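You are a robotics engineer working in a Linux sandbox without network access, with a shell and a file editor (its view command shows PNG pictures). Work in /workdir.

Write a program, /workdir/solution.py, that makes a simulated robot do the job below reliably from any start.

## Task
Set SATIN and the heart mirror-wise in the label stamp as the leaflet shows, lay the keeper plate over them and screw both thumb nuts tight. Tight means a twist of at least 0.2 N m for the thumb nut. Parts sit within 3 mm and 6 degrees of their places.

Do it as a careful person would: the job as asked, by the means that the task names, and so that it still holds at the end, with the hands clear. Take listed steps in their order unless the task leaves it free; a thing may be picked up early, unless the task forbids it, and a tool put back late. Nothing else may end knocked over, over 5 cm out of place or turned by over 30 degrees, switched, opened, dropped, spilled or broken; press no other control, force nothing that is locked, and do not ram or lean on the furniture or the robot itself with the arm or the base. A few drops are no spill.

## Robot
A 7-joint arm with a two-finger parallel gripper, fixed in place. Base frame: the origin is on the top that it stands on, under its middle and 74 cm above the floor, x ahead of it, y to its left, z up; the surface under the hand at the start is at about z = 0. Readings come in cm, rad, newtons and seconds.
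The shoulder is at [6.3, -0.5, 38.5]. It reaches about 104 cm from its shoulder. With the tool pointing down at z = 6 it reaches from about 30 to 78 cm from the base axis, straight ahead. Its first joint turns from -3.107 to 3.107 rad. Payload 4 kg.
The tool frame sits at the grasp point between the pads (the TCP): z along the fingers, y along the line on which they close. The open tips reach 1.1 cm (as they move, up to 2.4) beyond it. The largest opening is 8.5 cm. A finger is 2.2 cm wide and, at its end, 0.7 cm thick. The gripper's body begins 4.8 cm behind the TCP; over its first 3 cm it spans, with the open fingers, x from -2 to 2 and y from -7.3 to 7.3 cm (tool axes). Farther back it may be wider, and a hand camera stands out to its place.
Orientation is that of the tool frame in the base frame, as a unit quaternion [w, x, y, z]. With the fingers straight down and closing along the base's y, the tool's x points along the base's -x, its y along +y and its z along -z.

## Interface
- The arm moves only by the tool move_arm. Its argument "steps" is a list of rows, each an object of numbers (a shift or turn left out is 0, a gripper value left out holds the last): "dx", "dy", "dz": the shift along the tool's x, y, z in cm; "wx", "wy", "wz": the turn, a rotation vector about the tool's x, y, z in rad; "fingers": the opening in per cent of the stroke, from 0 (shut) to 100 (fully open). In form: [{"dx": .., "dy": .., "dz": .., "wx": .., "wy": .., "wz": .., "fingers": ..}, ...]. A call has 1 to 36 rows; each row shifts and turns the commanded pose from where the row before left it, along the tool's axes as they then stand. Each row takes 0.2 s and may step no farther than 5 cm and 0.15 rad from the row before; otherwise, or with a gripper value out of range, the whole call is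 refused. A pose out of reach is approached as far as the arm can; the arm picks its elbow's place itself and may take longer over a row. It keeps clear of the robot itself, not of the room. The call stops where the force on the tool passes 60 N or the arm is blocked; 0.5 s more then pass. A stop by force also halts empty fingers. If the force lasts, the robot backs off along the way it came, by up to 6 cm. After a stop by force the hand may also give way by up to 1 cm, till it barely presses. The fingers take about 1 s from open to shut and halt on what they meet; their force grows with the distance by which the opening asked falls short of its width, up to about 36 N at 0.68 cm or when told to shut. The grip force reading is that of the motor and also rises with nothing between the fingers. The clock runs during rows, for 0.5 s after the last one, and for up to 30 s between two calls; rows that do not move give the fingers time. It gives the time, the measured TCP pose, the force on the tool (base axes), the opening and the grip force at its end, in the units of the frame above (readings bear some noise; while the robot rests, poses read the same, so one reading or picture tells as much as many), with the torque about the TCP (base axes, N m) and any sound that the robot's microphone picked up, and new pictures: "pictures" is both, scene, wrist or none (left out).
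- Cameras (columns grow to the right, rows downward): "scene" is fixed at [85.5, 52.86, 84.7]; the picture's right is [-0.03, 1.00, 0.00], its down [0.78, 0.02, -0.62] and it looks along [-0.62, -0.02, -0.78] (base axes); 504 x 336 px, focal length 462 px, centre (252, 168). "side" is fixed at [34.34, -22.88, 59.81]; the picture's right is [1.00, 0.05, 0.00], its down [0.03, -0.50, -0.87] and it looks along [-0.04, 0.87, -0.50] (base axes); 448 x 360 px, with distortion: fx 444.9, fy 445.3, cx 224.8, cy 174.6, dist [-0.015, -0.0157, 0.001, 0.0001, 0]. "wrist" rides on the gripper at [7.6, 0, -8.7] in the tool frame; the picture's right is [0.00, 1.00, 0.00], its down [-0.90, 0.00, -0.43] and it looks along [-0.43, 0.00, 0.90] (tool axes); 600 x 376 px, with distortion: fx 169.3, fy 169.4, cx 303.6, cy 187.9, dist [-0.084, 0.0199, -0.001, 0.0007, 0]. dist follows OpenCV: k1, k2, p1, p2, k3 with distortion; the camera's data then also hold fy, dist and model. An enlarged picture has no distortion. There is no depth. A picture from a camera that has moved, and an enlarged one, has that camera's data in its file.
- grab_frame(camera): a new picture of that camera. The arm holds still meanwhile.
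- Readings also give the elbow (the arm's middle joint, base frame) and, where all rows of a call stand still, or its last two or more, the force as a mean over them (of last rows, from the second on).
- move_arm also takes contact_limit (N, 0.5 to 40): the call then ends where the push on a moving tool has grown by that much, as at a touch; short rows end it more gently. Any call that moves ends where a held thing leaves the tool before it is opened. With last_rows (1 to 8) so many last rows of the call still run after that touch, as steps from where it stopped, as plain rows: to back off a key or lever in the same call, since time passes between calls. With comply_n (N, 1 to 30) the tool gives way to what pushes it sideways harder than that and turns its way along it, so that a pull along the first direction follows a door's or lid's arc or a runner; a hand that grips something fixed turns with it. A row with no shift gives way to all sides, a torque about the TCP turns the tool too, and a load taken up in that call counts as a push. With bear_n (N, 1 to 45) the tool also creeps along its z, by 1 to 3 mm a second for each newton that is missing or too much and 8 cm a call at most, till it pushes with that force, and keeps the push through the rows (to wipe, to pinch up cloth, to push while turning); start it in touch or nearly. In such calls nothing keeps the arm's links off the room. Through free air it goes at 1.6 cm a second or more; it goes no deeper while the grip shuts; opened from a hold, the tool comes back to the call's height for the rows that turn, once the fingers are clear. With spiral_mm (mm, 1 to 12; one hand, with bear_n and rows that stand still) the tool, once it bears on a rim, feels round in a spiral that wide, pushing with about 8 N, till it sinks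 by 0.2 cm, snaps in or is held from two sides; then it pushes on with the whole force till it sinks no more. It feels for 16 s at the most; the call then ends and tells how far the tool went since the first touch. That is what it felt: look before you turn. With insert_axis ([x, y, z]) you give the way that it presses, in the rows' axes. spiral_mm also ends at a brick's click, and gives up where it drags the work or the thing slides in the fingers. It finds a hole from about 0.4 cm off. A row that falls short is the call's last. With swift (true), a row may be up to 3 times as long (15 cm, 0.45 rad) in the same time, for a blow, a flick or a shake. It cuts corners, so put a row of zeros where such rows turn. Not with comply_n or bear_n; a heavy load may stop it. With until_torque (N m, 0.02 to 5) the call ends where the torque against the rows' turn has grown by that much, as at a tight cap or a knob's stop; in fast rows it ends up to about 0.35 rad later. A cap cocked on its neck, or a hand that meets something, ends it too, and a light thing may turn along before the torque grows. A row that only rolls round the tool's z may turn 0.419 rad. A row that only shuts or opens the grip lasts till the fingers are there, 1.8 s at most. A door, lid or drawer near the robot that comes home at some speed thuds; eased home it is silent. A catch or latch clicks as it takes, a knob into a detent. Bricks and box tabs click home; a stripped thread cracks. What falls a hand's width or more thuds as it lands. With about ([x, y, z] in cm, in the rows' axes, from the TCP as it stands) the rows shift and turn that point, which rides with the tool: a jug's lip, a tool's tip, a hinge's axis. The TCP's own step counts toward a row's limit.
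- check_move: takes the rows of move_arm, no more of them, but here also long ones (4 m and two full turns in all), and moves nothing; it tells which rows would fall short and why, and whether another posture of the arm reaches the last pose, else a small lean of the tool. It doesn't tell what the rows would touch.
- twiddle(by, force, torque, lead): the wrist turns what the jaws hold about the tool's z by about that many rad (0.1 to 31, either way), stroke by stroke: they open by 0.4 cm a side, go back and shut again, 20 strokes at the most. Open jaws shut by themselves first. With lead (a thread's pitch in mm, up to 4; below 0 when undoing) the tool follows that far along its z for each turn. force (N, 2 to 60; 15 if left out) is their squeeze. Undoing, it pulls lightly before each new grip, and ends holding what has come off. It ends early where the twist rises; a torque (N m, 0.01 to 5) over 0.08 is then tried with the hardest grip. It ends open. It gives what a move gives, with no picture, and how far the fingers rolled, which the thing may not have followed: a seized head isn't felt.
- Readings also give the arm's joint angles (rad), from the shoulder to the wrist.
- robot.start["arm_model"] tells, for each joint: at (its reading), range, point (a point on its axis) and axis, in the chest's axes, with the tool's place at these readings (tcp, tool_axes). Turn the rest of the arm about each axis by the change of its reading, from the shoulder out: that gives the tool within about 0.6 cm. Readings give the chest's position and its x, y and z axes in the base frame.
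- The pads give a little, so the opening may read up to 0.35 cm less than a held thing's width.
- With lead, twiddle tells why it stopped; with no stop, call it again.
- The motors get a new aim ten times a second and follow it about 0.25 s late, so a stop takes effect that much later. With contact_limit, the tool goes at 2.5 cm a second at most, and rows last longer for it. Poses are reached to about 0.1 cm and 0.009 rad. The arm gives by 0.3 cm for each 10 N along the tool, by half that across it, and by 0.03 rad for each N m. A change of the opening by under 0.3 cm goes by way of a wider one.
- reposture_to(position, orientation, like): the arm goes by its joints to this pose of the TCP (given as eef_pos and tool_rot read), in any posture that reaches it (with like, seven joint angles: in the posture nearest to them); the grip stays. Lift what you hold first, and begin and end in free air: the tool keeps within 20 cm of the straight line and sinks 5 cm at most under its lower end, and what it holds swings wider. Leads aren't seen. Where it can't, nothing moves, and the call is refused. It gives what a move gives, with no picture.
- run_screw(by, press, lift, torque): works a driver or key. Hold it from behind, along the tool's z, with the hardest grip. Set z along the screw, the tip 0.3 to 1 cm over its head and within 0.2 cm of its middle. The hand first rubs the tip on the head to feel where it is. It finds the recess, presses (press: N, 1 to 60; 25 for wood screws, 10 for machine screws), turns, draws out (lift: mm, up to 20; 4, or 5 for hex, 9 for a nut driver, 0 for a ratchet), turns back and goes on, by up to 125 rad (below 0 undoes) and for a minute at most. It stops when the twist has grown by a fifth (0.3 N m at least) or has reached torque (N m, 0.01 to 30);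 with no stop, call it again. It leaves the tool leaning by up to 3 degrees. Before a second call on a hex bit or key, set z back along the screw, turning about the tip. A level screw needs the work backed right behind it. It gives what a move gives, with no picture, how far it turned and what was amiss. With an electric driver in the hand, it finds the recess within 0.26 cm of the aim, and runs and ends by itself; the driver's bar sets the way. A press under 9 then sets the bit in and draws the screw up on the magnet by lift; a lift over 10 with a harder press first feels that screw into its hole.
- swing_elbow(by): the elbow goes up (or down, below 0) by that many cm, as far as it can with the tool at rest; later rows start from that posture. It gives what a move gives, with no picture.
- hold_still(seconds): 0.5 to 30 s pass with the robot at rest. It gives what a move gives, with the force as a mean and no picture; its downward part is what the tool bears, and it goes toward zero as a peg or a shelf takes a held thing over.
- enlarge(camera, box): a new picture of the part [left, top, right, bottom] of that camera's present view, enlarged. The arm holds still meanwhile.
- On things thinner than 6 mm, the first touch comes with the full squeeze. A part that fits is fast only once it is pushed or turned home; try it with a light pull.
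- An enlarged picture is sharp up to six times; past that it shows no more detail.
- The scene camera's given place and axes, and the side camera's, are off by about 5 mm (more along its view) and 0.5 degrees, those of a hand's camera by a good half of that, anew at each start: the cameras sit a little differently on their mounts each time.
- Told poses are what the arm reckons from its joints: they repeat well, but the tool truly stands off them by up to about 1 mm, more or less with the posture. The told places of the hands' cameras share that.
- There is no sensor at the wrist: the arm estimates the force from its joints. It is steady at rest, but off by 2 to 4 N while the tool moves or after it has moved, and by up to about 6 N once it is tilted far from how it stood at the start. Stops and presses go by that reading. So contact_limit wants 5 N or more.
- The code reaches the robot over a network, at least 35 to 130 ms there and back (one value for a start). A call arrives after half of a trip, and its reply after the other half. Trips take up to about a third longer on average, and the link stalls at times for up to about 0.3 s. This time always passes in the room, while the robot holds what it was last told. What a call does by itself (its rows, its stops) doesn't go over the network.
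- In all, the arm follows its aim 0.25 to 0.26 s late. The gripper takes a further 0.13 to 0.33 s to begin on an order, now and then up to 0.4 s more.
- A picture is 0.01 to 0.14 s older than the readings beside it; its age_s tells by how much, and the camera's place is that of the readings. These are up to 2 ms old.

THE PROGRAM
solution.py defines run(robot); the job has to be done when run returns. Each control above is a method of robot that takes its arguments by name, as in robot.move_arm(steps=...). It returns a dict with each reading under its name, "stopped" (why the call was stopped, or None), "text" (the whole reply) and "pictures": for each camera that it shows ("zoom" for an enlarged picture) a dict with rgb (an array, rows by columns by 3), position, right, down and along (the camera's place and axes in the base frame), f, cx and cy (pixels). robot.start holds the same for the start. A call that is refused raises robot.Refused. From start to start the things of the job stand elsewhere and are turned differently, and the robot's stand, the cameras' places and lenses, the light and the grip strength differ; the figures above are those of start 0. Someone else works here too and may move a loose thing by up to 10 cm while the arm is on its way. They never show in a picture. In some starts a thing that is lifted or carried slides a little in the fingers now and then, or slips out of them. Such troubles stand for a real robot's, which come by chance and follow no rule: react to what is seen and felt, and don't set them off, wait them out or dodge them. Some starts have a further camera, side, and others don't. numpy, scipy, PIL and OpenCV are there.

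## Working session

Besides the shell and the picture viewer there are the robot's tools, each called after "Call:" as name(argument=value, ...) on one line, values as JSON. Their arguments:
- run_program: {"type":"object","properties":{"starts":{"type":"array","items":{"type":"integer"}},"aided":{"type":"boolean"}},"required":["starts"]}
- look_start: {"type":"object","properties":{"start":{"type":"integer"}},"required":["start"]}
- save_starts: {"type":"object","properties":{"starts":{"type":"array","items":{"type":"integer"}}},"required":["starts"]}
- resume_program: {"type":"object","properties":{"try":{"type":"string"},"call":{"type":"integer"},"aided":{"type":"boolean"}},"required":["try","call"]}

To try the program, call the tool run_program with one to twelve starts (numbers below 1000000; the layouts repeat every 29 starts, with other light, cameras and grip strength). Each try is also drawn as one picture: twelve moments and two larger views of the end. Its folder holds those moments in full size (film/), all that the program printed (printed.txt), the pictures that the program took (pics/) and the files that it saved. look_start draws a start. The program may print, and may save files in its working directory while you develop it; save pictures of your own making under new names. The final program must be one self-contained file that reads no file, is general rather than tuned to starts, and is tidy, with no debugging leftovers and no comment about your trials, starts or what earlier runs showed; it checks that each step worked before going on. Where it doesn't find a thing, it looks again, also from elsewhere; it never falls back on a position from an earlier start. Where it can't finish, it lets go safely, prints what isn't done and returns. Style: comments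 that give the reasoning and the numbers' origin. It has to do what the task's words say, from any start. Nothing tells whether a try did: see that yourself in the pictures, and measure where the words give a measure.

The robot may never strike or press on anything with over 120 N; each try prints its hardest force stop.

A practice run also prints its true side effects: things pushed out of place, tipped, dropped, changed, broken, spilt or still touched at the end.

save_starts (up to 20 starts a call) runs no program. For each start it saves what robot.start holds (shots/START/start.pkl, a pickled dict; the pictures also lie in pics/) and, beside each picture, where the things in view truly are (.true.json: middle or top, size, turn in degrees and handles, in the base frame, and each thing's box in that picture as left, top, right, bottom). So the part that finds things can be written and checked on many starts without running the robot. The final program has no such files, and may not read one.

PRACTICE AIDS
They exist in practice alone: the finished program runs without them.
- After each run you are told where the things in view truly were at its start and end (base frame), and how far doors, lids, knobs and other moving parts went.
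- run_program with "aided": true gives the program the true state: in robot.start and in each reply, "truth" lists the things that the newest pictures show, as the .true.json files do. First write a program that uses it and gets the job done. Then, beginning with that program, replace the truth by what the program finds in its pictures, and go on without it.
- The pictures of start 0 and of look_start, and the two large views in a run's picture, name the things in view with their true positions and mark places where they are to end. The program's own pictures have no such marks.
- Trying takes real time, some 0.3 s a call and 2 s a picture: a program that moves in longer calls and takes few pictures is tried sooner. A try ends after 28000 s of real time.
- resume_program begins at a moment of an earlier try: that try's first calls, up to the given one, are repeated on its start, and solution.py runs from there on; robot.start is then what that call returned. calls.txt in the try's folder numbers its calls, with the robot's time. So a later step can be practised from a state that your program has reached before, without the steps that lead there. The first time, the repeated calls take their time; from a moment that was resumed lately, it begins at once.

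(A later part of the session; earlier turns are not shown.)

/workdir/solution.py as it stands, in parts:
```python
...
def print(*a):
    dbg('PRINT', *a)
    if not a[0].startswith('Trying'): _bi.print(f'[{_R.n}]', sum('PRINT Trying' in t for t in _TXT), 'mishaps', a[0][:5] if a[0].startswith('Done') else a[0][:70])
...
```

Call:
run_program(starts=[1048,1053], aided=true)

```text
start 1048: the program ran to its end; ended at 2216 s after 972 calls; force stops 0; side effects: none; picture: runs/050_start1048/film.png
truly, at the start (base frame, cm): type holder middle [35.9, 15.9, 3.9], turned -162.0 degrees; letter s block middle [22.4, 17.7, 2.7], turned -116.0 degrees; letter a block middle [39.1, 52.6, 2.7], turned -132.0 degrees; letter t block middle [32.4, 48.1, 2.7], turned 84.0 degrees; letter i block middle [47.8, 48.4, 2.7], turned -35.0 degrees; letter n block middle [43.5, 37.1, 2.7], turned 119.0 degrees; heart block middle [48.2, 42.8, 2.7], turned 77.0 degrees; keeper plate middle [36.5, -2.0, 2.7], turned -90.0 degrees; thumb nut middle [42.8, -8.2, 2.0], turned -173.0 degrees; thumb nut middle [17.0, -6.6, 2.0], turned 82.0 degrees; stamp leaflet middle [61.9, 18.0, 14.5], turned -90.0 degrees; stamp kit board middle [43.5, 18.0, 1.2], turned -90.0 degrees
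truly, at the end (base frame, cm): type holder middle [37.7, 16.7, 3.9], turned -165.0 degrees; letter s block middle [33.7, 15.7, 4.3], turned -165.0 degrees; letter a block middle [35.3, 16.1, 4.3], turned -165.0 degrees; letter t block middle [36.8, 16.5, 4.3], turned -165.0 degrees; letter i block middle [38.4, 16.9, 4.3], turned 15.0 degrees; letter n block middle [39.9, 17.4, 4.3], turned 15.0 degrees; heart block middle [41.5, 17.8, 4.3], turned -165.0 degrees; keeper plate middle [37.6, 16.8, 5.0], turned 15.0 degrees; thumb nut middle [31.2, 15.0, 6.1], turned 158.0 degrees; thumb nut middle [44.2, 18.4, 6.1], turned -8.0 degrees; stamp kit board middle [43.5, 18.0, 1.2], turned -90.0 degrees; stamp leaflet middle [61.8, 18.0, 14.5], turned -90.0 degrees
[972] 1 mishaps Done:

start 1053: the program ran to its end; ended at 1903 s after 855 calls; force stops 0; side effects: none; picture: runs/050_start1053/film.png
truly, at the start (base frame, cm): type holder middle [45.3, 13.7, 3.9], turned 147.0 degrees; letter s block middle [68.6, 12.0, 2.7], turned 157.0 degrees; letter a block middle [72.0, 38.7, 2.7], turned -78.0 degrees; letter t block middle [56.3, 20.7, 2.7], turned -160.0 degrees; letter i block middle [66.2, 34.0, 2.7], turned 94.0 degrees; letter n block middle [61.2, 18.8, 2.7], turned 169.0 degrees; heart block middle [75.1, 17.8, 2.7], turned -168.0 degrees; keeper plate middle [45.6, -6.0, 2.7], turned -135.0 degrees; thumb nut middle [74.0, 10.9, 2.0], turned 165.0 degrees; thumb nut middle [57.2, -8.5, 2.0], turned 143.0 degrees; stamp kit board middle [64.7, 3.2, 1.2], turned -135.0 degrees; stamp leaflet middle [77.7, -9.8, 14.5], turned -135.0 degrees
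truly, at the end (base frame, cm): type holder middle [47.1, 11.5, 3.9], turned 145.0 degrees; letter s block middle [43.8, 13.9, 4.3], turned 145.0 degrees; letter a block middle [45.1, 12.9, 4.3], turned 145.0 degrees; letter t block middle [46.5, 12.0, 4.3], turned 145.0 degrees; letter i block middle [47.8, 11.1, 4.3], turned -35.0 degrees; letter n block middle [49.1, 10.2, 4.3], turned 145.0 degrees; heart block middle [50.4, 9.3, 4.3], turned 145.0 degrees; keeper plate middle [47.1, 11.6, 5.0], turned 146.0 degrees; thumb nut middle [52.7, 7.7, 6.1], turned 47.0 degrees; thumb nut middle [41.6, 15.3, 6.1], turned 146.0 degrees; stamp kit board middle [64.7, 3.2, 1.2], turned -135.0 degrees; stamp leaflet middle [77.7, -9.8, 14.5], turned -135.0 degrees; teal scrunchie middle [16.1, -10.1, 1.4], its own corners [[17.0, -7.4, 1.5], [13.2, -9.6, 1.3], [16.1, -12.9, 1.3], [18.8, -9.2, 1.4]], 71% lying open; small dish middle [13.1, -13.1, 0.5], turned -135.0 degrees
[855] 1 mishaps Done:
```

```bash
cd /workdir; cp dev/final_v5.py solution.py; cmp solution.py runs/049_start1058/solution.py && echo restored; for s in 1048 1053; do echo "== $s"; sed -n '/DRAW/,$p' runs/050_start$s/dbg.txt | python3 -c "
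import sys,re
row=[]
for l in sys.stdin:
    if 'WRING' in l:
        m=re.search(r'WRING (\d+) width (\S+) (\S+) tz (\S+) (\S+) grip (\S+)',l);row.append(f'{float(m[3]):.2f}/{abs(float(m[5])-float(m[4])):.2f}');g=m[6]
    elif 'NUTS' in l or 'AFTER' in l or 'STOP' in l or 'PRINT' in l:
        if row: print('   grip',g,len(row),'strokes:',' '.join(row));row=[]
        print(l.strip()[:200])
"; done
```

```text
restored
== 1048
[417 1045s] NUTS [31.4 14.7  6.2] [('type h', [37.8, 16.8, 3.9], -162.0), ('thumb ', [31.5, 14.7, 6.1], -150.0), ('thumb ', [44.2, 18.8, 6.1], 44.0)]
   grip 37.6 31 strokes: 2.44/0.23 2.48/0.65 2.52/0.41 2.52/0.52 2.56/0.36 2.52/0.51 2.52/0.31 2.56/0.34 2.52/0.36 2.56/0.18 2.52/0.43 2.56/0.21 2.56/0.19 2.52/0.43 2.56/0.20 2.52/0.51 2.56/0.40 2.52/0.42 2.56/0.32 2.56/0.39 2.52/0.49 2.56/0.54 2.52/0.42 2.56/0.38 2.56/0.32 2.52/0.53 2.56/0.28 2.56/0.50 2.52/0.28 2.56/0.43 2.56/0.28
[563 1366s] AFTER tight=False [('type h', [37.8, 16.8, 3.9], -163.0), ('thumb ', [31.4, 14.8, 6.1], 166.0), ('thumb ', [44.3, 18.7, 6.1], 43.0)]
[565 1367s] NUTS [31.4 14.8  6.2] [('type h', [37.8, 16.8, 3.9], -163.0), ('thumb ', [31.4, 14.8, 6.1], 166.0), ('thumb ', [44.3, 18.7, 6.1], 43.0)]
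   grip 38.1 12 strokes: 2.52/0.39 2.56/0.35 2.52/0.31 2.56/0.38 2.56/0.37 2.52/0.44 2.56/0.27 2.56/0.25 2.56/0.49 2.52/0.51 2.56/0.22 2.56/0.39
[638 1507s] AFTER tight=True [('type h', [37.8, 16.8, 3.9], -163.0), ('thumb ', [31.4, 14.9, 6.1], 161.0), ('thumb ', [44.2, 18.7, 6.1], 43.0)]
[640 1509s] NUTS [44.1 18.6  6.1] [('type h', [37.8, 16.8, 3.9], -163.0), ('thumb ', [31.4, 14.9, 6.1], 161.0), ('thumb ', [44.2, 18.7, 6.1], 43.0)]
   grip 37.7 31 strokes: 2.52/0.51 2.52/0.42 2.56/0.39 2.52/0.43 2.52/0.34 2.56/0.23 2.52/0.57 2.56/0.30 2.52/0.35 2.56/0.31 2.52/0.48 2.56/0.35 2.52/0.60 2.52/0.43 2.56/0.40 2.52/0.57 2.56/0.26 2.52/0.41 2.56/0.44 2.52/0.54 2.56/0.30 2.56/0.42 2.52/0.49 2.56/0.21 2.52/0.41 2.56/0.41 2.52/0.84 2.56/0.43 2.52/0.42 2.56/0.35 2.56/0.46
[787 1833s] AFTER tight=False [('type h', [37.7, 16.8, 3.9], -164.0), ('thumb ', [31.3, 14.9, 6.1], 161.0), ('thumb ', [44.2, 18.6, 6.1], 6.0)]
[789 1834s] NUTS [44.  18.7  6.1] [('type h', [37.7, 16.8, 3.9], -164.0), ('thumb ', [31.3, 14.9, 6.1], 161.0), ('thumb ', [44.2, 18.6, 6.1], 6.0)]
   grip 37.5 21 strokes: 2.52/0.51 2.56/0.56 2.52/0.21 2.56/0.06 2.52/0.33 2.56/0.11 2.56/0.55 2.52/0.61 2.56/0.32 2.52/0.37 2.56/0.16 2.56/0.44 2.52/0.45 2.56/0.35 2.52/0.29 2.56/0.42 2.56/0.42 2.52/0.48 2.56/0.28 2.56/0.36 2.52/0.46
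[898 2070s] AFTER tight=True [('type h', [37.7, 16.7, 3.9], -165.0), ('thumb ', [31.2, 15.0, 6.1], 160.0), ('thumb ', [44.2, 18.5, 6.1], -8.0)]
[901 2075s] NUTS [31.2 14.9  6.1] [('type h', [37.7, 16.7, 3.9], -165.0), ('thumb ', [31.2, 15.0, 6.1], 160.0), ('thumb ', [44.2, 18.5, 6.1], -8.0)]
   grip 37.6 11 strokes: 2.56/0.46 2.52/0.41 2.56/0.27 2.56/0.30 2.52/0.43 2.56/0.31 2.56/0.31 2.56/0.44 2.52/0.34 2.56/0.40 2.56/0.23
[968 2206s] AFTER tight=True [('type h', [37.7, 16.7, 3.9], -165.0), ('thumb ', [31.2, 15.0, 6.1], 158.0), ('thumb ', [44.2, 18.4, 6.1], -8.0)]
[972 2216s] PRINT Done: SATIN and the heart are set, the keeper plate is on and both thumb nuts are tight.
== 1053
[424 1008s] NUTS [41.4 15.   6.2] [('type h', [47.2, 11.6, 3.9], 147.0), ('thumb ', [52.9, 8.0, 6.1], 106.0), ('thumb ', [41.6, 15.2, 6.1], -180.0)]
   grip 38.9 24 strokes: 2.44/0.57 2.52/0.35 2.56/0.09 2.52/0.31 2.52/0.71 2.56/0.18 2.52/0.38 2.56/0.24 2.52/0.43 2.56/0.32 2.52/0.44 2.56/0.18 2.56/0.22 2.52/0.41 2.56/0.29 2.52/0.22 2.56/0.35 2.52/0.24 2.56/0.04 2.56/0.18 2.52/0.44 2.56/0.22 2.56/0.36 2.52/0.48
[542 1260s] AFTER tight=True [('type h', [47.2, 11.5, 3.9], 147.0), ('thumb ', [52.8, 7.9, 6.1], 106.0), ('thumb ', [41.6, 15.2, 6.1], 149.0)]
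[545 1264s] NUTS [52.7  7.8  6.2] [('type h', [47.2, 11.5, 3.9], 147.0), ('thumb ', [52.8, 7.9, 6.1], 106.0), ('thumb ', [41.6, 15.2, 6.1], 149.0)]
   grip 39.1 31 strokes: 2.52/0.57 2.52/0.45 2.52/0.31 2.56/0.21 2.52/0.40 2.52/0.39 2.56/0.39 2.52/0.47 2.56/0.40 2.52/0.26 2.52/0.52 2.56/0.29 2.52/0.61 2.56/0.24 2.52/0.02 2.56/0.43 2.52/0.41 2.52/0.42 2.56/0.07 2.52/0.21 2.56/0.08 2.52/0.20 2.56/0.16 2.52/0.15 2.56/0.39 2.52/0.17 2.56/0.39 2.56/0.35 2.52/0.36 2.56/0.47 2.52/0.27
[690 1576s] AFTER tight=False [('type h', [47.2, 11.5, 3.9], 146.0), ('thumb ', [52.7, 7.8, 6.1], 63.0), ('thumb ', [41.6, 15.3, 6.1], 148.0)]
[692 1578s] NUTS [52.7  7.8  6.2] [('type h', [47.2, 11.5, 3.9], 146.0), ('thumb ', [52.7, 7.8, 6.1], 63.0), ('thumb ', [41.6, 15.3, 6.1], 148.0)]
   grip 38.9 22 strokes: 2.52/0.49 2.56/0.02 2.56/0.54 2.52/0.71 2.56/0.22 2.52/0.30 2.56/0.03 2.52/0.14 2.56/0.10 2.56/0.46 2.52/0.53 2.56/0.17 2.56/0.27 2.52/0.42 2.56/0.33 2.52/0.23 2.56/0.06 2.56/0.11 2.52/0.25 2.56/0.23 2.56/0.43 2.52/0.36
[800 1803s] AFTER tight=True [('type h', [47.2, 11.5, 3.9], 146.0), ('thumb ', [52.7, 7.7, 6.1], 47.0), ('thumb ', [41.6, 15.3, 6.1], 148.0)]
[803 1808s] NUTS [41.5 15.2  6.2] [('type h', [47.2, 11.5, 3.9], 146.0), ('thumb ', [52.7, 7.7, 6.1], 47.0), ('thumb ', [41.6, 15.3, 6.1], 148.0)]
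   grip 39.1 7 strokes: 2.52/0.52 2.56/0.30 2.56/0.22 2.52/0.39 2.56/0.39 2.56/0.69 2.52/0.34
[851 1894s] AFTER tight=True [('type h', [47.1, 11.5, 3.9], 145.0), ('thumb ', [52.7, 7.7, 6.1], 47.0), ('thumb ', [41.6, 15.3, 6.1], 146.0)]
[855 1903s] PRINT Done: SATIN and the heart are set, the keeper plate is on and both thumb nuts are tight.
```

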